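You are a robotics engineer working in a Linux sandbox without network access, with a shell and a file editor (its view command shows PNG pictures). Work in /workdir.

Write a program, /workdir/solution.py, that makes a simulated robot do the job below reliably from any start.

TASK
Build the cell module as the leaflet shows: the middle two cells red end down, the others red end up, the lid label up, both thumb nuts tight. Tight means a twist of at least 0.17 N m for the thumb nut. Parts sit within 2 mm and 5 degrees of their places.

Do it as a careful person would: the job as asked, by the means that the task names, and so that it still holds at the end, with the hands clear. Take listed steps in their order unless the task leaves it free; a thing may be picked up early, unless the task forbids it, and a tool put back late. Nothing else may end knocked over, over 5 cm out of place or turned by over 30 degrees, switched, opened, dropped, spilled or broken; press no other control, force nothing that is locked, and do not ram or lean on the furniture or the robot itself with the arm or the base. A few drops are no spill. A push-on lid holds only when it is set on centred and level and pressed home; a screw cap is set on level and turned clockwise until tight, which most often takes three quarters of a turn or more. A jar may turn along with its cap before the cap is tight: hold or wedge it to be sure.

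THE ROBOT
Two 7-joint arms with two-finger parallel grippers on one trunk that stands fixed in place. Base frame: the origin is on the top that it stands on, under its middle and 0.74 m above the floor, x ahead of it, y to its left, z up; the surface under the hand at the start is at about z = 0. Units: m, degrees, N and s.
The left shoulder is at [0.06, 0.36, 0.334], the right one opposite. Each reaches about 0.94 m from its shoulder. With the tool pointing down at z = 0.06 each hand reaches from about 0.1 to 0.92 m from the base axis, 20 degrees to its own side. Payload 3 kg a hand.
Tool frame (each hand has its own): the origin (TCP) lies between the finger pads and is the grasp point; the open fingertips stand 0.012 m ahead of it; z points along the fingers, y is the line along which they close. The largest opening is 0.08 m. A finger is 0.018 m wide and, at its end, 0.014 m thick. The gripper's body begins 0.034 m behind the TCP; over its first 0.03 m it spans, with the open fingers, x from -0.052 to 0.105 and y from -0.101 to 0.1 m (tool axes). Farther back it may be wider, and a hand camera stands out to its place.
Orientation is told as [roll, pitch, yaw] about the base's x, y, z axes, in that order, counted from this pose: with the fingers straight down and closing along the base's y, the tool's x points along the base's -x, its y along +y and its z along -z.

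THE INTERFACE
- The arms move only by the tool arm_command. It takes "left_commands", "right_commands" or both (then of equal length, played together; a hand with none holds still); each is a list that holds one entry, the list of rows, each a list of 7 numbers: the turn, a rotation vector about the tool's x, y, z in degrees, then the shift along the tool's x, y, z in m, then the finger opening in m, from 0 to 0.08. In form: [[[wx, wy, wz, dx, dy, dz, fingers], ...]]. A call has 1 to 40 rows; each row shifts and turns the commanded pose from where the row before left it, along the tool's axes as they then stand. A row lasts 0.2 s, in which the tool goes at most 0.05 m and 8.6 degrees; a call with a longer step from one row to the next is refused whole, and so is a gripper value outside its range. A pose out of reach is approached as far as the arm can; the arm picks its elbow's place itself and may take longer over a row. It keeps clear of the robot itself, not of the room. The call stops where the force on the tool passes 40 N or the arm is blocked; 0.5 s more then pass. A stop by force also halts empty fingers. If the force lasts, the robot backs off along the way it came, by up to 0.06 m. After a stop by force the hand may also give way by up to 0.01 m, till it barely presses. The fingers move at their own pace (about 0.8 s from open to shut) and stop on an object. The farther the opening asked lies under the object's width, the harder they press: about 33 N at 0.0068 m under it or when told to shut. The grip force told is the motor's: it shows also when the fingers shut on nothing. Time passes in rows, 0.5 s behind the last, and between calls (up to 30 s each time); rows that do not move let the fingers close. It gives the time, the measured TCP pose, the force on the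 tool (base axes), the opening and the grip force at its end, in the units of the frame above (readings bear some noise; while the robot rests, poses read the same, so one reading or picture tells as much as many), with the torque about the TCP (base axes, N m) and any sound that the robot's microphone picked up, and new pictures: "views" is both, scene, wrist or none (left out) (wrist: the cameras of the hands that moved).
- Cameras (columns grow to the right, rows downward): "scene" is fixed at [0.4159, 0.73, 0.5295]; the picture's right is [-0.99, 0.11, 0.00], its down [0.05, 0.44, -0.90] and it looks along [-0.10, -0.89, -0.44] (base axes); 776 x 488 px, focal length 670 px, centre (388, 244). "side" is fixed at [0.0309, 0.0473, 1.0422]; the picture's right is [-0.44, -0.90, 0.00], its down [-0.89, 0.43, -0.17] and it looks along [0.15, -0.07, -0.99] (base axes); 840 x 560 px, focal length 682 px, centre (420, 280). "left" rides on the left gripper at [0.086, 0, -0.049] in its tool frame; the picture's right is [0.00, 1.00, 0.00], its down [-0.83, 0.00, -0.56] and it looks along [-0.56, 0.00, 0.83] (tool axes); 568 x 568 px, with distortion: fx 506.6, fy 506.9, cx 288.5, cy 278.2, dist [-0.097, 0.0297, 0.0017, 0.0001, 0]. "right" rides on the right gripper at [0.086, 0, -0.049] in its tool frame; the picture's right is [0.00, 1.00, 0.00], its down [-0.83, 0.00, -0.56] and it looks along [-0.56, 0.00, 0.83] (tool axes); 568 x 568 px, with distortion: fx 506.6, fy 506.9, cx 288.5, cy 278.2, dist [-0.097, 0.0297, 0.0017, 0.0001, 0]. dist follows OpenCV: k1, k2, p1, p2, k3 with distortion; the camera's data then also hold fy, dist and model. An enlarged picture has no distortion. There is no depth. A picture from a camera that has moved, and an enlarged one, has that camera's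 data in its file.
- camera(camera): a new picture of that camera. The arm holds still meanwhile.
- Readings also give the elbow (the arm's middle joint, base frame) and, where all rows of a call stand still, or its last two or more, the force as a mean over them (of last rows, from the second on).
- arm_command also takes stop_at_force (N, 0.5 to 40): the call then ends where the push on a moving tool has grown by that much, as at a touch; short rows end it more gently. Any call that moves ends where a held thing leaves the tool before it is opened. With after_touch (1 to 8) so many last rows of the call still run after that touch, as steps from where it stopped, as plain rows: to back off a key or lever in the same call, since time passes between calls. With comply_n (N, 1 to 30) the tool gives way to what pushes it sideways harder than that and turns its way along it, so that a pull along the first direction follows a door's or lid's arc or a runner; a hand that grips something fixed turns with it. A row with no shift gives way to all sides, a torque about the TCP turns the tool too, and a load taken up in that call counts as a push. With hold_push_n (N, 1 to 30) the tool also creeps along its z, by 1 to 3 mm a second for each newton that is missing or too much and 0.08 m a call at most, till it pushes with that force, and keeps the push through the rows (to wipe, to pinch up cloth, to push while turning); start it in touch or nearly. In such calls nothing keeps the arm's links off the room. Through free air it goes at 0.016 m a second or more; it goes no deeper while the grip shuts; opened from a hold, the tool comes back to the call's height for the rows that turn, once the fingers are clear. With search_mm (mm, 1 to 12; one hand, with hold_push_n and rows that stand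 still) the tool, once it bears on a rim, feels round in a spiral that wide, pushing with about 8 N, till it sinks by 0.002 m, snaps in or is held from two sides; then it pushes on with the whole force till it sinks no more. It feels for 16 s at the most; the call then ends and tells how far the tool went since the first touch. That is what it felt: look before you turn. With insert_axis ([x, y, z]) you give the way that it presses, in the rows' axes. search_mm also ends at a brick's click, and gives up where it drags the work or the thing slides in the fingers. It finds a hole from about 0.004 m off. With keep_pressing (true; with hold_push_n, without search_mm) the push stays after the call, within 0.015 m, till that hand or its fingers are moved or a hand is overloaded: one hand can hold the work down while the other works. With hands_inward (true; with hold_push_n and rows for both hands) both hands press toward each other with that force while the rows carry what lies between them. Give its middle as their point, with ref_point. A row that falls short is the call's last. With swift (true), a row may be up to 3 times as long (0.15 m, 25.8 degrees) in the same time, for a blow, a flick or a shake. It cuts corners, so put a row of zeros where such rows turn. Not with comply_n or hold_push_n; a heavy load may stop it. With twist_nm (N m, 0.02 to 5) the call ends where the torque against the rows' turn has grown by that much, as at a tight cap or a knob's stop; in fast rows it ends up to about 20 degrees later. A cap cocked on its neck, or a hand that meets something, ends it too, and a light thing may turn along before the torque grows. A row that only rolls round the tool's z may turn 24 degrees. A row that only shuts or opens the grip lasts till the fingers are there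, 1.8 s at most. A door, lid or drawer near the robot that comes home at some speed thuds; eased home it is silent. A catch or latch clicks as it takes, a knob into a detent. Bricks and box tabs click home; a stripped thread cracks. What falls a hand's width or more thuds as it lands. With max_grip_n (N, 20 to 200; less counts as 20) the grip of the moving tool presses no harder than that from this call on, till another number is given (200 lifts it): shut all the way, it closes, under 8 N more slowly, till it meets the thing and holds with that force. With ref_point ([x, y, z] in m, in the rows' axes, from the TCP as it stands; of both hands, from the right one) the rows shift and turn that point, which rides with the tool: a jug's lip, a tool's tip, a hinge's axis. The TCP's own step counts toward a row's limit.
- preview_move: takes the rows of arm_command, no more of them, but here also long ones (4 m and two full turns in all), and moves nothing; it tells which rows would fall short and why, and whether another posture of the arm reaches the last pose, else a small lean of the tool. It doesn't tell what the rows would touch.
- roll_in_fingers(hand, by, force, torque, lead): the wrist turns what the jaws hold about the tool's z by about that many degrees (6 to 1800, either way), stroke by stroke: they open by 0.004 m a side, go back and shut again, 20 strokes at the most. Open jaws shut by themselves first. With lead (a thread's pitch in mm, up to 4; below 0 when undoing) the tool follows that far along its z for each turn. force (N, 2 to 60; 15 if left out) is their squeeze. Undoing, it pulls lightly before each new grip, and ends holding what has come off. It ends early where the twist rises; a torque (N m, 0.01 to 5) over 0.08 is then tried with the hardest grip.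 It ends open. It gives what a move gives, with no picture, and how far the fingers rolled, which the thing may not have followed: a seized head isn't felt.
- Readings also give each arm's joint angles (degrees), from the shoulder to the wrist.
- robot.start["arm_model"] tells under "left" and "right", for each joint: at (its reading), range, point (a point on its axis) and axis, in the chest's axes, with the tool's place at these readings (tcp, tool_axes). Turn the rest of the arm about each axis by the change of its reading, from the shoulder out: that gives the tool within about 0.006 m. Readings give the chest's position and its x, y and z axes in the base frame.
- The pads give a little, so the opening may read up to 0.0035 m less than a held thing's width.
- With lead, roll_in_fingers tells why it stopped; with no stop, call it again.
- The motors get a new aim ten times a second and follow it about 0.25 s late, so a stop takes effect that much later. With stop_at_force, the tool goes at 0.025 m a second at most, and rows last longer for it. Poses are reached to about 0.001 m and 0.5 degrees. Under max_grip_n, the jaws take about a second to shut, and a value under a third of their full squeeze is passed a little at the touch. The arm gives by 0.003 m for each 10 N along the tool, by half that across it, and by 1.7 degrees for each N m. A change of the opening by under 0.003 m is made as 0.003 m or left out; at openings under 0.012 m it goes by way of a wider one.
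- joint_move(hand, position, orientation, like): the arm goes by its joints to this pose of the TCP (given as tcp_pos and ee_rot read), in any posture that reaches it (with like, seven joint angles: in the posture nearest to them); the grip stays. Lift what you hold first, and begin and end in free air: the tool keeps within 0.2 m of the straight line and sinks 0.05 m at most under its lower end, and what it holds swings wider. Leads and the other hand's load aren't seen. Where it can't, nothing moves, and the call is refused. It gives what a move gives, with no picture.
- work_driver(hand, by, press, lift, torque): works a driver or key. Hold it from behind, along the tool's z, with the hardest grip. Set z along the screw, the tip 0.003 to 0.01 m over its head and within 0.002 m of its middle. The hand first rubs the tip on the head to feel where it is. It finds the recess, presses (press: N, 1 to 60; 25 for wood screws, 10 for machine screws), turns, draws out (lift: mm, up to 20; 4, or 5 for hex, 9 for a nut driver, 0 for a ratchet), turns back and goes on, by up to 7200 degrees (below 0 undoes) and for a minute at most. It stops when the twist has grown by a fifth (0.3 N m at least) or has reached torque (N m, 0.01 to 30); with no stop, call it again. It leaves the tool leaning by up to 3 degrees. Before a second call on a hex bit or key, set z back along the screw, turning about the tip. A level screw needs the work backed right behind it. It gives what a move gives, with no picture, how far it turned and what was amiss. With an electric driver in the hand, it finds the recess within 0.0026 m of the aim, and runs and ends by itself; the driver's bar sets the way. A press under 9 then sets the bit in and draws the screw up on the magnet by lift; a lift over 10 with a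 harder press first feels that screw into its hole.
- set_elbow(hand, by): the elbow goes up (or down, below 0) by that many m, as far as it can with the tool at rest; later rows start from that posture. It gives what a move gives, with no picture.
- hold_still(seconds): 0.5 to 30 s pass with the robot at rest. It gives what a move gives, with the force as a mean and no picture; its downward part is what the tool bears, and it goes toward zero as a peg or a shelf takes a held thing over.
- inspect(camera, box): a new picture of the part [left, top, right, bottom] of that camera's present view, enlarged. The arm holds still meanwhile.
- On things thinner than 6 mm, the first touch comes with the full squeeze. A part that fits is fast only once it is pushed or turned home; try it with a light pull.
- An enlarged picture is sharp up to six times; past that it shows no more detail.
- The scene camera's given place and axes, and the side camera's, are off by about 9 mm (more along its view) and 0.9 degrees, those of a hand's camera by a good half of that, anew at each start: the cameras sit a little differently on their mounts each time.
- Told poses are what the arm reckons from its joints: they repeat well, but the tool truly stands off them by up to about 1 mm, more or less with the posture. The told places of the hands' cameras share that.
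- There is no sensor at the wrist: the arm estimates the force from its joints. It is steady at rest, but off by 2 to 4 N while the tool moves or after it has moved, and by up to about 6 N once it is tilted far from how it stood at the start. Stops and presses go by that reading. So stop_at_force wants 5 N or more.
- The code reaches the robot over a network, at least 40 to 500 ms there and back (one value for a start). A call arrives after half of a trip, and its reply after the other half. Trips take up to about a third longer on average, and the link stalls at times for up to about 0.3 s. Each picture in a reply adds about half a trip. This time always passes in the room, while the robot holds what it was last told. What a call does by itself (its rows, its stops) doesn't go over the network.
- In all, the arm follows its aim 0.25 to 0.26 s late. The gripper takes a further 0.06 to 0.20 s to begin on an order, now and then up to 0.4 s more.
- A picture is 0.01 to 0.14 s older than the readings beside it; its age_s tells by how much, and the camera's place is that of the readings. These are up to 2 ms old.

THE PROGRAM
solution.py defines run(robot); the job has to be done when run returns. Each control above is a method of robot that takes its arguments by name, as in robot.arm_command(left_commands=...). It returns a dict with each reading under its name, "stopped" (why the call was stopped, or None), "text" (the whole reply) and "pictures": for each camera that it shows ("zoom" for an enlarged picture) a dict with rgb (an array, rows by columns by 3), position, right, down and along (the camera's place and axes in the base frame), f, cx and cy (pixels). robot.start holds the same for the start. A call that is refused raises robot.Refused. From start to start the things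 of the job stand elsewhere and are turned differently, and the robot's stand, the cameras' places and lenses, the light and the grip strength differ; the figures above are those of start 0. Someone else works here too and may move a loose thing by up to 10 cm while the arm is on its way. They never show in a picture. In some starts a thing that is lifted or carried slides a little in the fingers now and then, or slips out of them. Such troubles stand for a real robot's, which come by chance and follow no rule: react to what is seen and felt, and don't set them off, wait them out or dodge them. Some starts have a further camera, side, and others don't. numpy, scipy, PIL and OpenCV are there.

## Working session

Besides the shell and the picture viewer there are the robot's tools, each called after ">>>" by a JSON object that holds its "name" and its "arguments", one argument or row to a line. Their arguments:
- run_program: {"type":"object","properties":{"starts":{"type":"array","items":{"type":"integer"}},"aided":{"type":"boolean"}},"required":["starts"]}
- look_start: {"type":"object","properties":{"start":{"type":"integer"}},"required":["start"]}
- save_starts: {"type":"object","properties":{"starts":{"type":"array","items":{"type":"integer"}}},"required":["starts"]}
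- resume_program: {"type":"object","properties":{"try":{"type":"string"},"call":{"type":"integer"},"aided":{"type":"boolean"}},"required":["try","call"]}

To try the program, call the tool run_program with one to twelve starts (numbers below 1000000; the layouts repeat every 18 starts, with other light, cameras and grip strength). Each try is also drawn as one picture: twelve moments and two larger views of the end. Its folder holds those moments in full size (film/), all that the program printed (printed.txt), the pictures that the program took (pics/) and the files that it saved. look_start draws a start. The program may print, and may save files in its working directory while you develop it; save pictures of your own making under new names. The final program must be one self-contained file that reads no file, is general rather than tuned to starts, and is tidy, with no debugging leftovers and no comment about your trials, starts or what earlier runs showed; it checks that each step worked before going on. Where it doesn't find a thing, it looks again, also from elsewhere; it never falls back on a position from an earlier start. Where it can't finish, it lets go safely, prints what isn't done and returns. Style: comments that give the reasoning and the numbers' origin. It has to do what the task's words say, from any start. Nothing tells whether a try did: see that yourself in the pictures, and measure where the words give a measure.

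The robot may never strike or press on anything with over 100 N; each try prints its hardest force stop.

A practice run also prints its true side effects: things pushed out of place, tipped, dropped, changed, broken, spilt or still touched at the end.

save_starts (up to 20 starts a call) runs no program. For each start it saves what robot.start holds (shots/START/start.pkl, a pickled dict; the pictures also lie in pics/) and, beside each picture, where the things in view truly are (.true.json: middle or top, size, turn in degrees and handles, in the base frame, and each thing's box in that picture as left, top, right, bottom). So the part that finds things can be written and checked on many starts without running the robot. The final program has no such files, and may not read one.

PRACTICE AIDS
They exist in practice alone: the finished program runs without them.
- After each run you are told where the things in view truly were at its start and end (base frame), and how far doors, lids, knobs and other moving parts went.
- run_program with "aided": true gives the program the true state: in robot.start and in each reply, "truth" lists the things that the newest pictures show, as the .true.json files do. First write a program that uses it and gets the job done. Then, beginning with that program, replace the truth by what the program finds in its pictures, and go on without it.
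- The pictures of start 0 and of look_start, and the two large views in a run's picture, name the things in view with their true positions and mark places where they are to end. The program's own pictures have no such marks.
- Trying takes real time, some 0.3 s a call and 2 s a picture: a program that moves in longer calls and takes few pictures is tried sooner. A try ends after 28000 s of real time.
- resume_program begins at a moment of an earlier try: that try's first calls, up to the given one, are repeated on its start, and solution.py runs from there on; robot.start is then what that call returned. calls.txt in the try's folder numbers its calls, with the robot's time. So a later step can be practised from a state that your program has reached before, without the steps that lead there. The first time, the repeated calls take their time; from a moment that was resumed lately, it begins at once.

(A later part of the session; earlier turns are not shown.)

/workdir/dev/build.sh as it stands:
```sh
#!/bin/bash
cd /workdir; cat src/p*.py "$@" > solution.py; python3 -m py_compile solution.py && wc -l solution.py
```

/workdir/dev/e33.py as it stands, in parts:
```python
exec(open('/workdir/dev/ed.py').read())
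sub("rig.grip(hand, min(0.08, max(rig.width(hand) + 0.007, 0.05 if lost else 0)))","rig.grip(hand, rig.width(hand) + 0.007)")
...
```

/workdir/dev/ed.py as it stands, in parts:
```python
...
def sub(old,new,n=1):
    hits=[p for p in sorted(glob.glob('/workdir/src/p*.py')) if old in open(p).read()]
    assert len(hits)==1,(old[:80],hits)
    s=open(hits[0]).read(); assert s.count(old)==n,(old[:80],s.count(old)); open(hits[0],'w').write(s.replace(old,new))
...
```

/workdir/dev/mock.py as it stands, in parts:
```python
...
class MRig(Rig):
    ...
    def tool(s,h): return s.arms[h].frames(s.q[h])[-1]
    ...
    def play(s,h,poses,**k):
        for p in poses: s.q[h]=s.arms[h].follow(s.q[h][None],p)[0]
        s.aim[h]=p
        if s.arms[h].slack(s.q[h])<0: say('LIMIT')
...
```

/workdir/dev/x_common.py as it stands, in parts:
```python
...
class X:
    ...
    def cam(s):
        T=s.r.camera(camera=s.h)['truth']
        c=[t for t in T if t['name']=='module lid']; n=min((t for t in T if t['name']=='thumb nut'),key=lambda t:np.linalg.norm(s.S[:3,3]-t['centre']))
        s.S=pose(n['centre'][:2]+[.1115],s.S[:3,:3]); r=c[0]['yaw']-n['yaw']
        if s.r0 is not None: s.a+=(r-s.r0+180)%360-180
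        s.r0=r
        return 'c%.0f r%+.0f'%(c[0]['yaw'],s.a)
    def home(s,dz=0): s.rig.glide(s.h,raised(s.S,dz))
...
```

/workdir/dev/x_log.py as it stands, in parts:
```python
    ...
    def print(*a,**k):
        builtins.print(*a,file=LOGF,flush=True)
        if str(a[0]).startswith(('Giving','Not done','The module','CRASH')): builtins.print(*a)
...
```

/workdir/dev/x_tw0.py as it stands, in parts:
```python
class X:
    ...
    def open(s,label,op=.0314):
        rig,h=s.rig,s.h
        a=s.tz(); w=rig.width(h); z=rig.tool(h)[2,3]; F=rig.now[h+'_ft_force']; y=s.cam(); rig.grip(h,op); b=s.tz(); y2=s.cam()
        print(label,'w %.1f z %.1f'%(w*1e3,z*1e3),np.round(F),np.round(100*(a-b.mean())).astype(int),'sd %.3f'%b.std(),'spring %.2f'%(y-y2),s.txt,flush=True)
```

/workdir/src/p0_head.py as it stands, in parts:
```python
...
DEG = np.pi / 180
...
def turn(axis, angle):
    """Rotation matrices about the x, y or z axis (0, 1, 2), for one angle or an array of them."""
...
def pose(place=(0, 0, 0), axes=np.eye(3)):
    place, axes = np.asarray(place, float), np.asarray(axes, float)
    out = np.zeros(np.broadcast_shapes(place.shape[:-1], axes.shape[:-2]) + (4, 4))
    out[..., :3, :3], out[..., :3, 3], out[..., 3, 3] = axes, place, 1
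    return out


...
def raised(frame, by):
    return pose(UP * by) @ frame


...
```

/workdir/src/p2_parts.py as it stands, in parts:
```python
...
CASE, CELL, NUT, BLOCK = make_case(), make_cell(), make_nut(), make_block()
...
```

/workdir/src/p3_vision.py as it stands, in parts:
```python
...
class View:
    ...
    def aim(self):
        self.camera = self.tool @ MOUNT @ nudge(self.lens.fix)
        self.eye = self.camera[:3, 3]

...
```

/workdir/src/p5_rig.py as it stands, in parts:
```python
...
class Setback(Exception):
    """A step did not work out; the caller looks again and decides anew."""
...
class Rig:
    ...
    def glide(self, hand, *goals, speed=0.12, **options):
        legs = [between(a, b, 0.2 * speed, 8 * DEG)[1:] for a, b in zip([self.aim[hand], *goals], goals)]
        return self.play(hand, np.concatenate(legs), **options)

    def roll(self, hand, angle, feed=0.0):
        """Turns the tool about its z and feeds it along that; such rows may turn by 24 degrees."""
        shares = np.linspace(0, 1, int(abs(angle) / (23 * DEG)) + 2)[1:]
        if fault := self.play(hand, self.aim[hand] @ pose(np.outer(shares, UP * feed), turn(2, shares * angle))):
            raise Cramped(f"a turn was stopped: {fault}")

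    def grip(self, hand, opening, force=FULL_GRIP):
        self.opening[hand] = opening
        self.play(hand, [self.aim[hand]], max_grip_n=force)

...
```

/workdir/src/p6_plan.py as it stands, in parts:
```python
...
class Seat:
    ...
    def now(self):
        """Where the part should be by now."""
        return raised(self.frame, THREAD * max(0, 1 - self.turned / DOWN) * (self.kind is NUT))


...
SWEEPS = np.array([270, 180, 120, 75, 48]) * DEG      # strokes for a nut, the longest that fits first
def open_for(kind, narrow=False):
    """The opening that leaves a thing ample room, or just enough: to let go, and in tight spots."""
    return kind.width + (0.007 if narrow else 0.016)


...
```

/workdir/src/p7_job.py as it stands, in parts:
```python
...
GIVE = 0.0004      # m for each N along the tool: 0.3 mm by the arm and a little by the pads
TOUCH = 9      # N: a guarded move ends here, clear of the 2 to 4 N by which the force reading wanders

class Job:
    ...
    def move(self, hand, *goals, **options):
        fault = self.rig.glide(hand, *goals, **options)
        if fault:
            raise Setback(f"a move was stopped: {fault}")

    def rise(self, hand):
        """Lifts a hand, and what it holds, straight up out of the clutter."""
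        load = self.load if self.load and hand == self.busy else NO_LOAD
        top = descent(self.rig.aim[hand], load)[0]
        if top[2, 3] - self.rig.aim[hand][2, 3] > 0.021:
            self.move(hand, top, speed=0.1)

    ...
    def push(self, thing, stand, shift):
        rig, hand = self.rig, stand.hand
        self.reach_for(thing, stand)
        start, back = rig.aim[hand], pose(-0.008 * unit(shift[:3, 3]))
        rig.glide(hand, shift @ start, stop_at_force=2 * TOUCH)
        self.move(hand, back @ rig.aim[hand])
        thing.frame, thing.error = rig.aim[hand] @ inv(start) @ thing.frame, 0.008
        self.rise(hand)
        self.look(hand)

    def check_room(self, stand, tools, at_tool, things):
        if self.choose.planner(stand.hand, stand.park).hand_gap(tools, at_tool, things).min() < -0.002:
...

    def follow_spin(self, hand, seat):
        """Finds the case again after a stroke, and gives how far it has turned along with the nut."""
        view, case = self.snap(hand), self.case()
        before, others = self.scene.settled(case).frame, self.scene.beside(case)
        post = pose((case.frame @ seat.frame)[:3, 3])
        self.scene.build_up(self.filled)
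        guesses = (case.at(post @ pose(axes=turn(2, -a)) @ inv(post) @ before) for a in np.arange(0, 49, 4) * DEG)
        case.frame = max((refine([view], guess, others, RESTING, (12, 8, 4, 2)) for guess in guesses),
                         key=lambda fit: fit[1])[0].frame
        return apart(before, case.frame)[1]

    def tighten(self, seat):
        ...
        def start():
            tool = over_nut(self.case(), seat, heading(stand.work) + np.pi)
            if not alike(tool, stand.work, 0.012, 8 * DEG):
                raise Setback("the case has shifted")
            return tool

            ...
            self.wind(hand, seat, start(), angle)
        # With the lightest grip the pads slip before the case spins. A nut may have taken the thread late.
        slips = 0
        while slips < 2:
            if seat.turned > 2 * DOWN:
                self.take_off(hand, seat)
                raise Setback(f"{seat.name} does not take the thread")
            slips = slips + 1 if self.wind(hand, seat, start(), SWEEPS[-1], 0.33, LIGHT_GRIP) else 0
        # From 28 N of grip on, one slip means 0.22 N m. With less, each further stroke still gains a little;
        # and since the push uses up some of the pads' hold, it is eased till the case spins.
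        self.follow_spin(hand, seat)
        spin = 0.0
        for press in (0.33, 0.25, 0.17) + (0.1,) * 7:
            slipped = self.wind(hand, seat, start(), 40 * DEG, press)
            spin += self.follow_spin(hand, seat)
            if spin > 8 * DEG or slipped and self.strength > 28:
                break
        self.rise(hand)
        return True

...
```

```bash
cd /workdir; tail -9 runs/035_start79/calls.txt | tr '\n' ';'; cat > dev/x_e5.py <<'E'
def run(robot):
    h='left'; x=X(robot,h); rig=x.rig; x.cam()
    def pads(ang,g=200,press=.33,step=20,**k):
        x.home()
        if ang<0: rig.roll(h,-ang*DEG)
        rig.grip(h,0,g); x.g=rig.now[h+'_grip_force']
        rig.glide(h,raised(rig.aim[h],-press*x.g*GIVE)); n=round(abs(ang)/step)
        s=rig.play(h,rig.aim[h]@pose(axes=turn(2,np.arange(1,n+1)*ang/n*DEG)),**k); x.stop=s and ('F' if '40 N' in s else 'S') or '-'
        rig.grip(h,.0314); x.home(); return x.cam().split()[1]
    def top(F,ang,step,**k):
        x.home(.012); rig.grip(h,.014); x.home(.0085); F0=rig.now[h+'_ft_force'][2]
        if F: rig.glide(h,raised(x.S,.0073-F*.0003),speed=.005)
        d=rig.tool(h)[2,3]-rig.aim[h][2,3]; x.f=rig.now[h+'_ft_force'][2]-F0
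        s=rig.play(h,rig.aim[h]@pose(axes=turn(2,np.arange(1,round(ang/step)+1)*step*DEG)),**k); x.stop=s and ('F' if '40 N' in s else 'S') or '-'
        rig.glide(h,raised(rig.aim[h],.003+max(d,0))); x.home(.012); rig.grip(h,.0314)
        return x.cam().split()[1]+x.stop.strip('-')
    def stair(f,t,n=8):
        out=[]
        for k in range(n):
            r=f(t); out.append('%.0f%s'%(t*100,x.stop)); t=max(.02,t+{'S':.03,'-':-.03,'F':0}[x.stop])
        return ' '.join(out)+' '+x.cam()
    print('air',stair(lambda t:top(0,32,8,twist_nm=t),.06))
    print('undo',pads(-46),pads(-20))
    print('pads 20',*[pads(40,20) for _ in range(5)],x.g,stair(lambda t:pads(32,20,step=8,twist_nm=t),.2),flush=True)
    print('top 26',*[top(26,42,3) for _ in range(6)],x.f,stair(lambda t:top(26,30,3,twist_nm=t),.28),flush=True)
    for g in (26,30,35,200):
        print('pads',g,*[pads(40,g) for _ in range(4)],x.g,stair(lambda t:pads(32,g,step=8,twist_nm=t),.05+.0075*x.g),flush=True)
    x.home(.012)
E
dev/build.sh dev/x_common.py dev/x_e5.py
```

```text
1588 2452.9 s arm_command;1589 2454.3 s arm_command;1590 2455.7 s hold_still;1591 2456.2 s camera;1592 2457.2 s camera;1593 2458.8 s arm_command;1594 2460.2 s hold_still;1595 2463.1 s joint_move;1596 2465.9 s joint_move;2370 solution.py
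```

>>> {"name": "resume_program", "arguments": {
  "try": "035_start79",
  "call": 1592,
  "aided": true
}}

```text
start 79: the program ran to its end; ended at 3477 s after 642 calls; force stops 16, the hardest at 52 N; side effects: none; picture: runs/041_start79/film.png
truly, at the start (base frame, m): cell case middle [0.185, -0.081, 0.051], turned -38.0 degrees; battery cell middle [0.098, 0.019, 0.035], turned -82.0 degrees; battery cell middle [0.287, 0.032, 0.041], turned -89.0 degrees; battery cell middle [0.336, 0.083, 0.041], turned -89.0 degrees; battery cell middle [0.288, -0.018, 0.041], turned -89.0 degrees; battery cell middle [0.337, 0.033, 0.041], turned -89.0 degrees; battery cell middle [0.331, -0.087, 0.035], turned -69.0 degrees; contact plate middle [0.163, -0.219, 0.004], turned -23.0 degrees; module lid middle [0.227, -0.378, 0.006], turned 105.0 degrees; thumb nut middle [0.281, -0.092, 0.007], turned 82.0 degrees; thumb nut middle [0.343, -0.152, 0.007], turned 108.0 degrees; leaflet middle [0.559, -0.225, 0.133], turned -83.0 degrees
truly, at the end (base frame, m): cell case middle [0.127, 0.008, 0.027], turned -7.0 degrees; battery cell middle [0.1, -0.001, 0.039], turned 172.0 degrees; battery cell middle [0.15, -0.007, 0.039], turned -7.0 degrees; battery cell middle [0.125, -0.004, 0.039], turned -7.0 degrees; battery cell middle [0.125, -0.004, 0.014], turned -7.0 degrees; battery cell middle [0.1, -0.001, 0.014], turned -7.0 degrees; battery cell middle [0.15, -0.008, 0.014], turned -7.0 degrees; contact plate middle [0.13, 0.034, 0.027], turned -7.0 degrees; module lid middle [0.131, 0.044, 0.027], turned 173.0 degrees; thumb nut middle [0.2, -0.136, 0.007], turned 23.0 degrees; thumb nut middle [0.084, 0.062, 0.027], turned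 -7.0 degrees; cell block middle [0.311, 0.034, 0.012], turned -88.0 degrees; leaflet middle [0.559, -0.225, 0.133], turned -83.0 degrees
air 6S 9- 6- 3S 6S 9- 6- 3- c173 r+0
undo r+0 r+0
pads 20 r+0 r+0 r+0 r+0 r+0 32.5 20- 17- 14- 11- 8S 11- 8S 11S c173 r+0
top 26 r+0 r+0 r+0 r+0 r+0 r+0 -0.8999999999999999 28- 25- 22- 19- 16S 19- 16- 13- c173 r+0
pads 26 r+0 r+0 r+0 r+0 0.1 5S 8- 5- 2- 2S 5- 2S 5S c173 r+0
pads 30 r+0 r+0 r+0 r+0 24.6 23- 20S 23- 20- 17- 14- 11S 14- c173 r+0
pads 35 r+0 r+0 r+0 r+0 0.1 5- 2S 5S 8- 5S 8S 11S 14- c173 r+0
pads 200 r+0 r+0 r+0 r+0 32.4 29- 26- 23- 20- 17- 14- 11S 14S c173 r+0
```

```bash
cd /workdir; ls -ld --time-style=full-iso runs/034_start100 runs/035_start24 runs/036* runs/037* runs/038* runs/039* runs/040* runs/041* | awk '{print $7,$9}'; ls runs/041_start79/film
```

```text
02:43:38.636083081 runs/034_start100
03:41:04.932228440 runs/035_start24
04:38:03.876372645 runs/036_start24
04:54:30.864414275 runs/037_start24
05:16:18.656469435 runs/038_start24
05:30:03.852504241 runs/039_start24
05:58:41.356576682 runs/040_start24
07:00:46.680733810 runs/041_start79
00_0s.png
01_54s.png
02_191s.png
03_308s.png
04_588s.png
05_895s.png
06_1224s.png
07_1507s.png
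08_2062s.png
09_2533s.png
10_3279s.png
11_3477s.png
```

View /workdir/runs/041_start79/film.png

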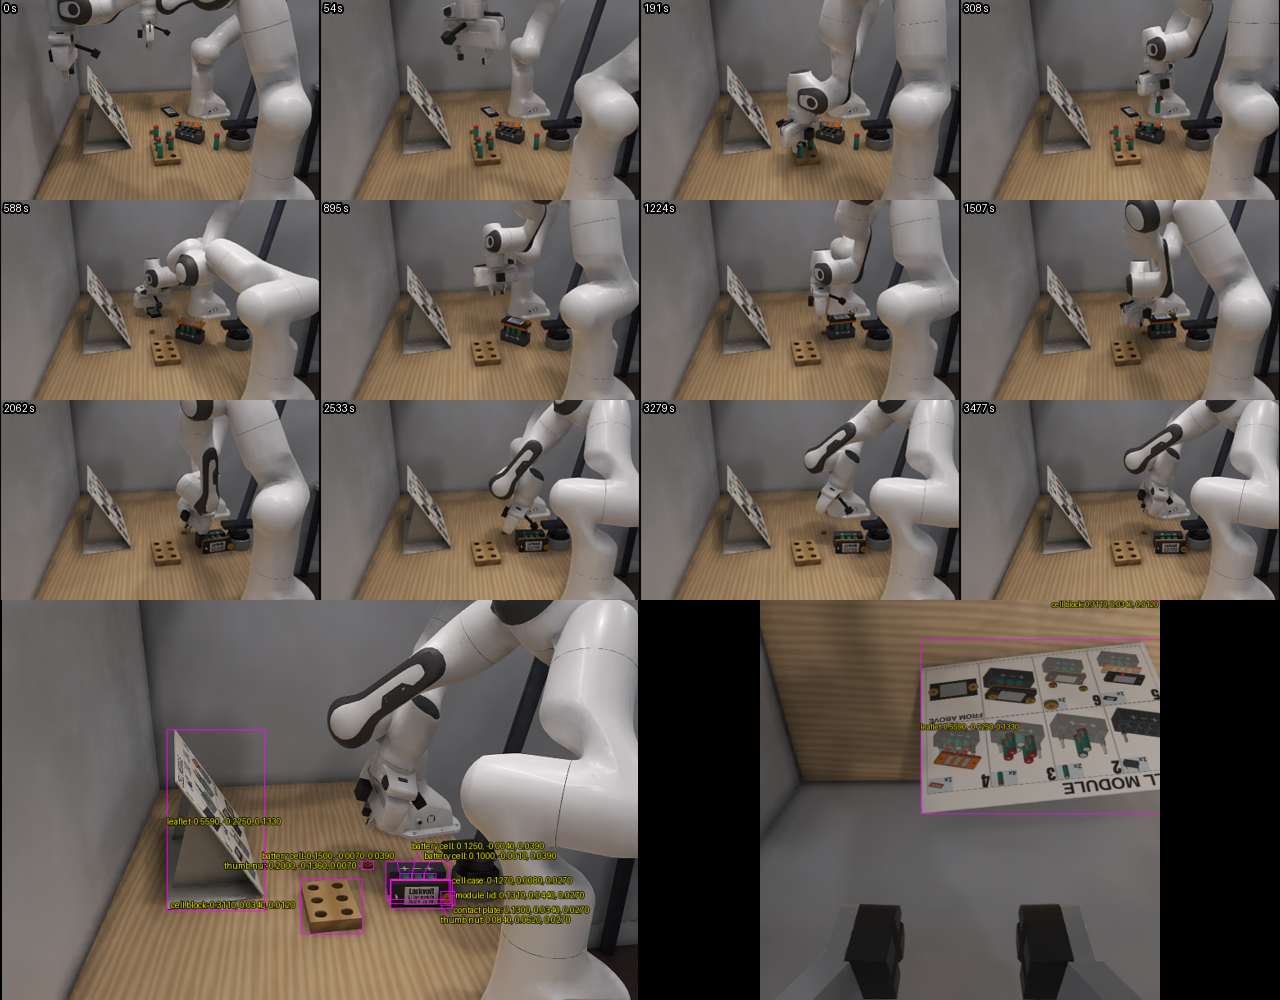

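```bash
cd /workdir; cat dev/ed.py; python3 - <<'E'
exec(open('/workdir/dev/ed.py').read())
sub('''    def follow_spin(self, hand, seat):''','''    def bear_down(self, hand, seat, start, push, step, **options):
        """One stroke with the fingertips pushing on a nut's top. Tells whether it was stopped.

        step is the turn in each row. The arm's give of 0.3 mm for each N turns the push into a way.
        """
        rig, aloft = self.rig, raised(start, WHEEL_TOP + 0.004)

        def lift():
            self.move(hand, raised(rig.aim[hand], aloft[2, 3] - rig.aim[hand][2, 3]))

        lift()
        self.move(hand, aloft)
        rig.grip(hand, 0.014)      # the tips then bear on the wheel's outer 5 mm, where the lever is longest
        self.move(hand, raised(start, WHEEL_TOP - 0.003), speed=0.005)
        height = rig.tool(hand)[2, 3] - start[2, 3]
        if abs(height - WHEEL_TOP) > 0.002:
            raise Setback(f"the fingertips did not land on {seat.name}")
        self.move(hand, raised(start, height - 0.0003 * push), speed=0.005)
        stop = rig.play(hand, rig.aim[hand] @ pose(axes=turn(2, np.arange(step, SWEEPS[-1], step))), **options)
        lift()
        return stop

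    def follow_spin(self, hand, seat):''')
sub('''TOUCH = 9 ''','''WHEEL_TOP = 0.0075      # how far the tool rises from a nut's sides till the fingertips stand on its top
TOUCH = 9 ''')
s=open('/workdir/src/p7_job.py').read()
a=s.index("        # From 28 N of grip on, one slip"); b=s.index("        self.rise(hand)\n        return True\n\n    def vacate")
s=s[:a]+'''        self.follow_spin(hand, seat)
        self.finishing(hand, seat, start)
'''+s[b:]
open('/workdir/src/p7_job.py','w').write(s)
E
cat > dev/x_fin.py <<'E'


def finishing(j,h,seat,start):
    rig=j.rig; robot=rig.robot; log=lambda *a:print(*a,file=open('log.txt','a'))
    def rel():
        T = robot.camera(camera=h)['truth']; p = rig.tool(h)[:3, 3]
        c = [t for t in T if t['name'] == 'module lid'] or [t for t in T if t['name'] in ('cell case', 'contact plate')]
        n = min((t for t in T if t['name'] == 'thumb nut'), key=lambda t: np.linalg.norm(p - t['centre']))
        return c[0]['yaw'] - n['yaw']
    r0 = rel(); R = lambda: '%+.0f'%((rel() - r0 + 90) % 180 - 90)
    def top(F,step,**k):
        s=j.bear_down(h,seat,start(),F,step*DEG,**k); sp=j.follow_spin(h,seat)
        return R()+(s and ('F' if '40 N' in s else 'S') or '')+('(c%.0f)'%(sp/DEG) if sp>2*DEG else '')
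    A=lambda:' '.join(['slow26']+[top(26,3) for _ in range(3)]+['T23',top(26,3,twist_nm=.23)])
    B=lambda:' '.join(['fast10']+[top(10,8) for _ in range(5)])
    C=lambda:' '.join(['mid18']+[top(18,5.5) for _ in range(4)])
    log(seat.name,h,'g%.0f'%j.strength,*([A(),'|',B()] if seat is j.seats[-2] else [C(),'|',A()]))
    rig.grip(h,open_for(NUT,True))
    def pads(g,**k):
        S=start(); j.move(h,S); rig.grip(h,0,g); j.strength=rig.now[h+'_grip_force']; j.move(h,raised(S,-.33*j.strength*GIVE))
        s=rig.play(h,rig.aim[h]@pose(axes=turn(2,np.arange(1,6)*8*DEG)),**k); rig.grip(h,open_for(NUT,True)); j.move(h,S); sp=j.follow_spin(h,seat)
        return ('S' if s else '-')+('(c%.0f)'%(sp/DEG) if sp>3*DEG else '')
    pads(20); rig.grip(h,0); full=rig.now[h+'_grip_force']; rig.grip(h,open_for(NUT,True))
    if full>34:
        for g in ((20,31) if seat is j.seats[-2] else (26,200)):
            out=[]; t=.05+.0075*min(g,full)
            for k in range(7):
                s=pads(g,twist_nm=t); out.append('%.0f%s'%(t*100,s)); t+=.03 if s[0]=='S' else -.03
            log('   pads',g,'g%.0f'%j.strength,*out,R())
    else: pads(200); log('   full g%.0f'%j.strength,R())
Job.finishing=finishing
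E
dev/build.sh dev/x_fin.py; sed -n '/def tighten/,/def vacate/p' src/p7_job.py | tail -16
```

```text
import glob
def sub(old,new,n=1):
    hits=[p for p in sorted(glob.glob('/workdir/src/p*.py')) if old in open(p).read()]
    assert len(hits)==1,(old[:80],hits)
    s=open(hits[0]).read(); assert s.count(old)==n,(old[:80],s.count(old)); open(hits[0],'w').write(s.replace(old,new))
def method(name,new,indent='    '):
    """replace a def (with its body) by new text"""
    import re
    pat=re.compile(r'^'+indent+r'def '+name+r'\(.*?(?=\n\n'+(indent+r'(?:def |@|# ---)|\n\n\n|\n?\Z' if indent else r'\n|\n?\Z')+')',re.S|re.M)
    hits=[p for p in sorted(glob.glob('/workdir/src/p*.py')) if pat.search(open(p).read())]
    assert len(hits)==1,(name,hits)
    s=open(hits[0]).read(); assert len(pat.findall(s))==1,name
    open(hits[0],'w').write(pat.sub(lambda m:new.strip('\n'),s))
2366 solution.py
            raise Setback(f"the fingers met something on the way to {seat.name}")
        while (angle := min(sweep, DOWN - 30 * DEG - seat.turned)) > 10 * DEG:
            self.wind(hand, seat, start(), angle)
        # With the lightest grip the pads slip before the case spins. A nut may have taken the thread late.
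        slips = 0
        while slips < 2:
            if seat.turned > 2 * DOWN:
                self.take_off(hand, seat)
                raise Setback(f"{seat.name} does not take the thread")
            slips = slips + 1 if self.wind(hand, seat, start(), SWEEPS[-1], 0.33, LIGHT_GRIP) else 0
        self.follow_spin(hand, seat)
        self.finishing(hand, seat, start)
        self.rise(hand)
        return True

    def vacate(self, seat):
```

>>> {"name": "run_program", "arguments": {
  "starts": [79,73,75,24,60,83],
  "aided": true
}}

```text
start 79: the program ran to its end; ended at 1709 s after 932 calls; force stops 1, the hardest at 40 N; side effects: none; picture: runs/042_start79/film.png
truly, at the start (base frame, m): cell case middle [0.185, -0.081, 0.051], turned -38.0 degrees; battery cell middle [0.098, 0.019, 0.035], turned -82.0 degrees; battery cell middle [0.287, 0.032, 0.041], turned -89.0 degrees; battery cell middle [0.336, 0.083, 0.041], turned -89.0 degrees; battery cell middle [0.288, -0.018, 0.041], turned -89.0 degrees; battery cell middle [0.337, 0.033, 0.041], turned -89.0 degrees; battery cell middle [0.331, -0.087, 0.035], turned -69.0 degrees; contact plate middle [0.163, -0.219, 0.004], turned -23.0 degrees; module lid middle [0.227, -0.378, 0.006], turned 105.0 degrees; thumb nut middle [0.281, -0.092, 0.007], turned 82.0 degrees; thumb nut middle [0.343, -0.152, 0.007], turned 108.0 degrees; leaflet middle [0.559, -0.225, 0.133], turned -83.0 degrees
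truly, at the end (base frame, m): cell case middle [0.204, -0.083, 0.051], turned -57.0 degrees; battery cell middle [0.201, -0.056, 0.039], turned -108.0 degrees; battery cell middle [0.208, -0.111, 0.039], turned -131.0 degrees; battery cell middle [0.194, -0.09, 0.039], turned -114.0 degrees; battery cell middle [0.215, -0.077, 0.039], turned -13.0 degrees; battery cell middle [0.18, -0.069, 0.039], turned -100.0 degrees; battery cell middle [0.229, -0.097, 0.039], turned -111.0 degrees; contact plate middle [0.204, -0.084, 0.078], turned -57.0 degrees; module lid middle [0.204, -0.083, 0.088], turned -57.0 degrees; thumb nut middle [0.231, -0.124, 0.1], turned 46.0 degrees; thumb nut middle [0.177, -0.043, 0.1], turned 53.0 degrees
the lid: the fingers met something on the way to the lid; trying again
the lid: the lid is not where it was; trying again
The module is built and both nuts are tight.

start 73: the program ran to its end; ended at 1268 s after 889 calls; force stops 1, the hardest at 40 N; side effects: none; picture: runs/042_start73/film.png
truly, at the start (base frame, m): cell case middle [0.233, 0.02, 0.051], turned 60.0 degrees; battery cell middle [0.179, 0.402, 0.035], turned 109.0 degrees; battery cell middle [0.149, 0.227, 0.041], turned -91.0 degrees; battery cell middle [0.201, 0.276, 0.041], turned -91.0 degrees; battery cell middle [0.148, 0.177, 0.041], turned -91.0 degrees; battery cell middle [0.199, 0.226, 0.041], turned -91.0 degrees; battery cell middle [0.318, 0.165, 0.035], turned 133.0 degrees; contact plate middle [0.127, -0.189, 0.004], turned 92.0 degrees; module lid middle [0.266, -0.123, 0.006], turned -72.0 degrees; thumb nut middle [0.357, 0.102, 0.007], turned 99.0 degrees; thumb nut middle [0.391, 0.018, 0.007], turned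 173.0 degrees; leaflet middle [0.558, 0.022, 0.133], turned -95.0 degrees
truly, at the end (base frame, m): cell case middle [0.241, 0.025, 0.051], turned 19.0 degrees; battery cell middle [0.268, 0.021, 0.039], turned 8.0 degrees; battery cell middle [0.213, 0.028, 0.039], turned -27.0 degrees; battery cell middle [0.236, 0.037, 0.039], turned -132.0 degrees; battery cell middle [0.245, 0.012, 0.039], turned -147.0 degrees; battery cell middle [0.261, 0.045, 0.039], turned -57.0 degrees; battery cell middle [0.221, 0.005, 0.039], turned 122.0 degrees; contact plate middle [0.241, 0.024, 0.078], turned 19.0 degrees; module lid middle [0.241, 0.024, 0.088], turned 19.0 degrees; thumb nut middle [0.194, 0.009, 0.1], turned -168.0 degrees; thumb nut middle [0.287, 0.041, 0.1], turned 168.0 degrees
The module is built and both nuts are tight.

start 75: the program ran to its end; ended at 1303 s after 875 calls; force stops 1, the hardest at 40 N; side effects: none; picture: runs/042_start75/film.png
truly, at the start (base frame, m): cell case middle [0.285, -0.055, 0.051], turned -91.0 degrees; battery cell middle [0.308, 0.225, 0.041], turned -97.0 degrees; battery cell middle [0.364, 0.269, 0.041], turned -97.0 degrees; battery cell middle [0.302, 0.176, 0.041], turned -97.0 degrees; battery cell middle [0.358, 0.219, 0.041], turned -97.0 degrees; battery cell middle [0.437, 0.116, 0.035], turned 167.0 degrees; contact plate middle [0.21, -0.252, 0.004], turned 65.0 degrees; module lid middle [0.358, -0.243, 0.006], turned 76.0 degrees; thumb nut middle [0.279, 0.093, 0.007], turned -135.0 degrees; thumb nut middle [0.429, 0.012, 0.007], turned 61.0 degrees; leaflet middle [0.59, -0.085, 0.133], turned -89.0 degrees; cell block middle [0.333, 0.222, 0.012], turned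 -97.0 degrees
truly, at the end (base frame, m): cell case middle [0.295, -0.057, 0.051], turned -97.0 degrees; battery cell middle [0.285, -0.031, 0.039], turned -93.0 degrees; battery cell middle [0.31, -0.034, 0.039], turned -178.0 degrees; battery cell middle [0.282, -0.056, 0.039], turned -118.0 degrees; battery cell middle [0.307, -0.059, 0.039], turned -149.0 degrees; battery cell middle [0.28, -0.081, 0.039], turned 121.0 degrees; battery cell middle [0.304, -0.084, 0.039], turned 55.0 degrees; contact plate middle [0.294, -0.058, 0.078], turned 83.0 degrees; module lid middle [0.294, -0.057, 0.088], turned 84.0 degrees; thumb nut middle [0.3, -0.009, 0.1], turned -45.0 degrees; thumb nut middle [0.289, -0.106, 0.1], turned 5.0 degrees
The module is built and both nuts are tight.

start 24: the program ran to its end; ended at 1117 s after 698 calls; force stops 0; side effects: none; picture: runs/042_start24/film.png
truly, at the start (base frame, m): cell case middle [0.245, 0.081, 0.051], turned -86.0 degrees; battery cell middle [0.033, 0.161, 0.035], turned 161.0 degrees; battery cell middle [0.228, 0.259, 0.041], turned -92.0 degrees; battery cell middle [0.28, 0.307, 0.041], turned -92.0 degrees; battery cell middle [0.227, 0.209, 0.041], turned -92.0 degrees; battery cell middle [0.278, 0.257, 0.041], turned -92.0 degrees; battery cell middle [0.329, 0.057, 0.035], turned -39.0 degrees; contact plate middle [0.117, -0.201, 0.004], turned 147.0 degrees; module lid middle [0.297, -0.116, 0.006], turned -131.0 degrees; thumb nut middle [0.317, 0.131, 0.007], turned -9.0 degrees; thumb nut middle [0.387, -0.013, 0.007], turned 101.0 degrees; leaflet middle [0.519, -0.081, 0.133], turned -89.0 degrees; cell block middle [0.253, 0.258, 0.012], turned -92.0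 degrees
truly, at the end (base frame, m): cell case middle [0.244, 0.085, 0.051], turned -88.0 degrees; battery cell middle [0.258, 0.06, 0.039], turned 119.0 degrees; battery cell middle [0.256, 0.111, 0.039], turned -134.0 degrees; battery cell middle [0.232, 0.085, 0.039], turned -106.0 degrees; battery cell middle [0.257, 0.085, 0.039], turned -44.0 degrees; battery cell middle [0.233, 0.059, 0.039], turned -139.0 degrees; battery cell middle [0.231, 0.11, 0.039], turned -157.0 degrees; contact plate middle [0.244, 0.085, 0.078], turned -88.0 degrees; module lid middle [0.244, 0.085, 0.088], turned 92.0 degrees; thumb nut middle [0.247, 0.036, 0.1], turned -37.0 degrees; thumb nut middle [0.242, 0.134, 0.1], turned -93.0 degrees
The module is built and both nuts are tight.

start 60: the program ran to its end; ended at 1281 s after 729 calls; force stops 0; side effects: none; picture: runs/042_start60/film.png
truly, at the start (base frame, m): cell case middle [0.245, 0.082, 0.051], turned -86.0 degrees; battery cell middle [0.033, 0.161, 0.035], turned 161.0 degrees; battery cell middle [0.228, 0.259, 0.041], turned -92.0 degrees; battery cell middle [0.28, 0.307, 0.041], turned -92.0 degrees; battery cell middle [0.227, 0.209, 0.041], turned -92.0 degrees; battery cell middle [0.278, 0.257, 0.041], turned -92.0 degrees; battery cell middle [0.329, 0.057, 0.035], turned -39.0 degrees; contact plate middle [0.117, -0.201, 0.004], turned 147.0 degrees; module lid middle [0.297, -0.116, 0.006], turned -131.0 degrees; thumb nut middle [0.316, 0.131, 0.007], turned -9.0 degrees; thumb nut middle [0.387, -0.013, 0.007], turned 101.0 degrees; leaflet middle [0.519, -0.081, 0.133], turned -89.0 degrees; cell block middle [0.253, 0.258, 0.012], turned -92.0 degrees
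truly, at the end (base frame, m): cell case middle [0.242, 0.088, 0.051], turned -90.0 degrees; battery cell middle [0.229, 0.063, 0.039], turned 162.0 degrees; battery cell middle [0.254, 0.113, 0.039], turned -150.0 degrees; battery cell middle [0.254, 0.088, 0.039], turned -137.0 degrees; battery cell middle [0.229, 0.088, 0.039], turned -92.0 degrees; battery cell middle [0.254, 0.063, 0.039], turned -77.0 degrees; battery cell middle [0.229, 0.113, 0.039], turned -159.0 degrees; contact plate middle [0.242, 0.088, 0.078], turned 90.0 degrees; module lid middle [0.241, 0.089, 0.088], turned -90.0 degrees; thumb nut middle [0.242, 0.137, 0.1], turned -45.0 degrees; thumb nut middle [0.242, 0.039, 0.1], turned 60.0 degrees
The module is built and both nuts are tight.

start 83: the program ran to its end; ended at 1163 s after 766 calls; force stops 7, the hardest at 40 N; side effects: none; picture: runs/042_start83/film.png
truly, at the start (base frame, m): cell case middle [0.174, -0.067, 0.051], turned 115.0 degrees; battery cell middle [0.253, 0.255, 0.035], turned 67.0 degrees; battery cell middle [0.332, 0.154, 0.041], turned -86.0 degrees; battery cell middle [0.378, 0.208, 0.041], turned -86.0 degrees; battery cell middle [0.335, 0.104, 0.041], turned -86.0 degrees; battery cell middle [0.382, 0.158, 0.041], turned -86.0 degrees; battery cell middle [0.438, 0.103, 0.035], turned -104.0 degrees; contact plate middle [0.151, -0.229, 0.004], turned -41.0 degrees; module lid middle [0.304, -0.202, 0.006], turned 73.0 degrees; thumb nut middle [0.317, -0.07, 0.007], turned 51.0 degrees; thumb nut middle [0.407, -0.169, 0.007], turned -100.0 degrees; leaflet middle [0.592, -0.008, 0.133], turned -97.0 degrees; cell block middle [0.357, 0.156, 0.012], turned -86.0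 degrees
truly, at the end (base frame, m): cell case middle [0.178, -0.077, 0.051], turned 107.0 degrees; battery cell middle [0.159, -0.057, 0.039], turned -50.0 degrees; battery cell middle [0.173, -0.105, 0.039], turned -114.0 degrees; battery cell middle [0.19, -0.074, 0.039], turned -130.0 degrees; battery cell middle [0.166, -0.081, 0.039], turned -130.0 degrees; battery cell middle [0.183, -0.049, 0.039], turned -158.0 degrees; battery cell middle [0.197, -0.098, 0.039], turned -73.0 degrees; contact plate middle [0.178, -0.077, 0.078], turned -73.0 degrees; module lid middle [0.177, -0.077, 0.088], turned 107.0 degrees; thumb nut middle [0.164, -0.03, 0.1], turned -161.0 degrees; thumb nut middle [0.192, -0.124, 0.1], turned -132.0 degrees
nut 1: a move was stopped: stopped in row 5 (left hand): the force on the tool passed its limit at 40 N (the readings are from after the stop); the commanded pose is now the measured one; trying again
The module is built and both nuts are tight.
```

```bash
cd /workdir; for d in runs/042_*; do echo "== ${d##*start}"; cat $d/log.txt; done
```

```text
== 24
nut 1 right g21 slow26 +0 +0 +0 T23 -1 | fast10 -1 -1 +0 +0 +0
   full g21 +1
nut 2 right g21 mid18 +0 +0 +0 +0 | slow26 +0 +1 +1 T23 +1S
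   full g20 +1
== 60
nut 1 right g23 slow26 +0 +0 +0 T23 +0 | fast10 +0 +0 +0 +0 +0
   full g22 +1
nut 2 right g21 mid18 +1 +1 +0 +0 | slow26 +0 +0 +1 T23 +0
   full g22 +1
== 73
nut 1 left g19 slow26 +0 +1F +1 T23 +1S | fast10 +1 +1 +1 +1 +1
   pads 20 g19 20S 23- 20S 23S 26S 29- 26S +3
   pads 31 g29 28S 31S 34S 37- 34S 37-(c15) 34-(c6) +10
nut 2 right g19 mid18 +1 +1 +1 +1 | slow26 +1 +1 +1 T23 +1S
   pads 26 g22 24- 22S 24S 28S 31S 34- 31S +6
   pads 200 g39 34S 37S 40S 43S 46S 49-(c3) 46S +18
== 75
nut 1 left g17 slow26 +1 +2 +3F T23 +3 | fast10 +4 +6 +5 +5 +6
   pads 20 g18 20S 23S 26- 23S 26- 23S 26S +7
   pads 31 g28 28S 31- 28S 31S 34S 37S 40- +11
nut 2 left g18 mid18 +0 +0 +0 +0 | slow26 +0 +1 +0 T23 +0S
   pads 26 g22 24- 22- 18S 22- 18S 22S 24S +8
   pads 200 g37 33S 36- 33- 30- 27S 30S 33S +24
== 79
nut 1 left g20 slow26 +3 +5 +7 T23 +7F | fast10 +7 +8 +8 +8 +8
   pads 20 g21 20S 23S 26- 23- 20S 23- 20S +10
   pads 31 g25 28- 25S 28S 31- 28S 31S 34- +11
nut 2 left g20 mid18 +1 +1 +1 +0 | slow26 +1 +1 +1 T23 +1S
   pads 26 g24 24S 28S 31- 28S 31S 34- 31S +5
   pads 200 g42 36- 33S 36S 39S 42S 45S 48S +19
== 83
nut 1 left g22 slow26 +1 +0 +1F T23 +1S | fast10 +2F +2F +3 +4 +4
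   full g22 +5
nut 2 left g22 mid18 +0 +0 +0 +0 | slow26 +0 +0 +0 T23 +0
   full g22 +1
```

```bash
cd /workdir; cat > dev/x_fin.py <<'E'


def finishing(j,h,seat,start):
    rig=j.rig; robot=rig.robot; log=lambda *a:print(*a,file=open('log.txt','a'))
    def rel():
        T = robot.camera(camera=h)['truth']; p = rig.tool(h)[:3, 3]
        c = [t for t in T if t['name'] == 'module lid'] or [t for t in T if t['name'] in ('cell case', 'contact plate')]
        n = min((t for t in T if t['name'] == 'thumb nut'), key=lambda t: np.linalg.norm(p - t['centre']))
        return c[0]['yaw'] - n['yaw']
    r0 = rel(); R = lambda: '%+.0f'%((rel() - r0 + 90) % 180 - 90)
    def after(s):
        sp=j.follow_spin(h,seat)
        return R()+(s and ('F' if '40 N' in s else 'S') or '')+('(c%.0f)'%(sp/DEG) if sp>3*DEG else '')
    def top(F,step,w,hold=False):
        S=start(); aloft=raised(S,.0115); lift=lambda:j.move(h,raised(rig.aim[h],aloft[2,3]-rig.aim[h][2,3]))
        lift(); j.move(h,aloft); rig.grip(h,w)
        s=rig.glide(h,raised(S,.0063),speed=.005); z=rig.tool(h)[2,3]-S[2,3]; n=round(45/step)
        if hold:
            r=rig.now=robot.arm_command(**{h+'_commands':[[[0,0,0,0,0,0,w]]*8+[[0,0,step,0,0,0,w]]*n]},hold_push_n=F); rig.aim[h]=rig.tool(h); s=r['stopped']
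        else:
            s=s or rig.glide(h,raised(S,z-.0003*F),speed=.005) or rig.play(h,rig.aim[h]@pose(axes=turn(2,np.arange(1,n+1)*step*DEG)))
        lift(); rig.grip(h,.03); return after(s)
    def pads(press,dz=0,step=23,ang=46):
        S=raised(start(),dz); rig.grip(h,open_for(NUT,True)); j.move(h,raised(S,rig.aim[h][2,3]-S[2,3]),S); rig.grip(h,0,20); j.move(h,raised(S,-press*.0003))
        n=round(ang/step); s=rig.play(h,rig.aim[h]@pose(axes=turn(2,np.arange(1,n+1)*step*DEG))); rig.grip(h,open_for(NUT,True)); j.move(h,S); return after(s)
    def run_(name,f,n=4): return ' '.join([name]+[f() for _ in range(n)])
    P=[lambda:run_('hiP',lambda:pads(20,.002)),lambda:run_('hiPslow',lambda:pads(18,.002,6,24)),lambda:run_('P7',lambda:pads(7))]
    V=[lambda:run_('hold15',lambda:top(15,9,0,True),5),lambda:run_('F8',lambda:top(8,9,0),5),lambda:run_('F5q',lambda:top(5,22,0),5)]
    k=int(abs(robot.start['left_tcp_pos'][0])*1e4)+(seat is j.seats[-1])
    log(seat.name,h,'g%.0f'%j.strength,P[k//3%3](),'|',V[k%3](),'|',V[(k+1)%3]())
    rig.grip(h,open_for(NUT,True))
Job.finishing=finishing
E
dev/build.sh dev/x_fin.py
```

```text
2367 solution.py
```

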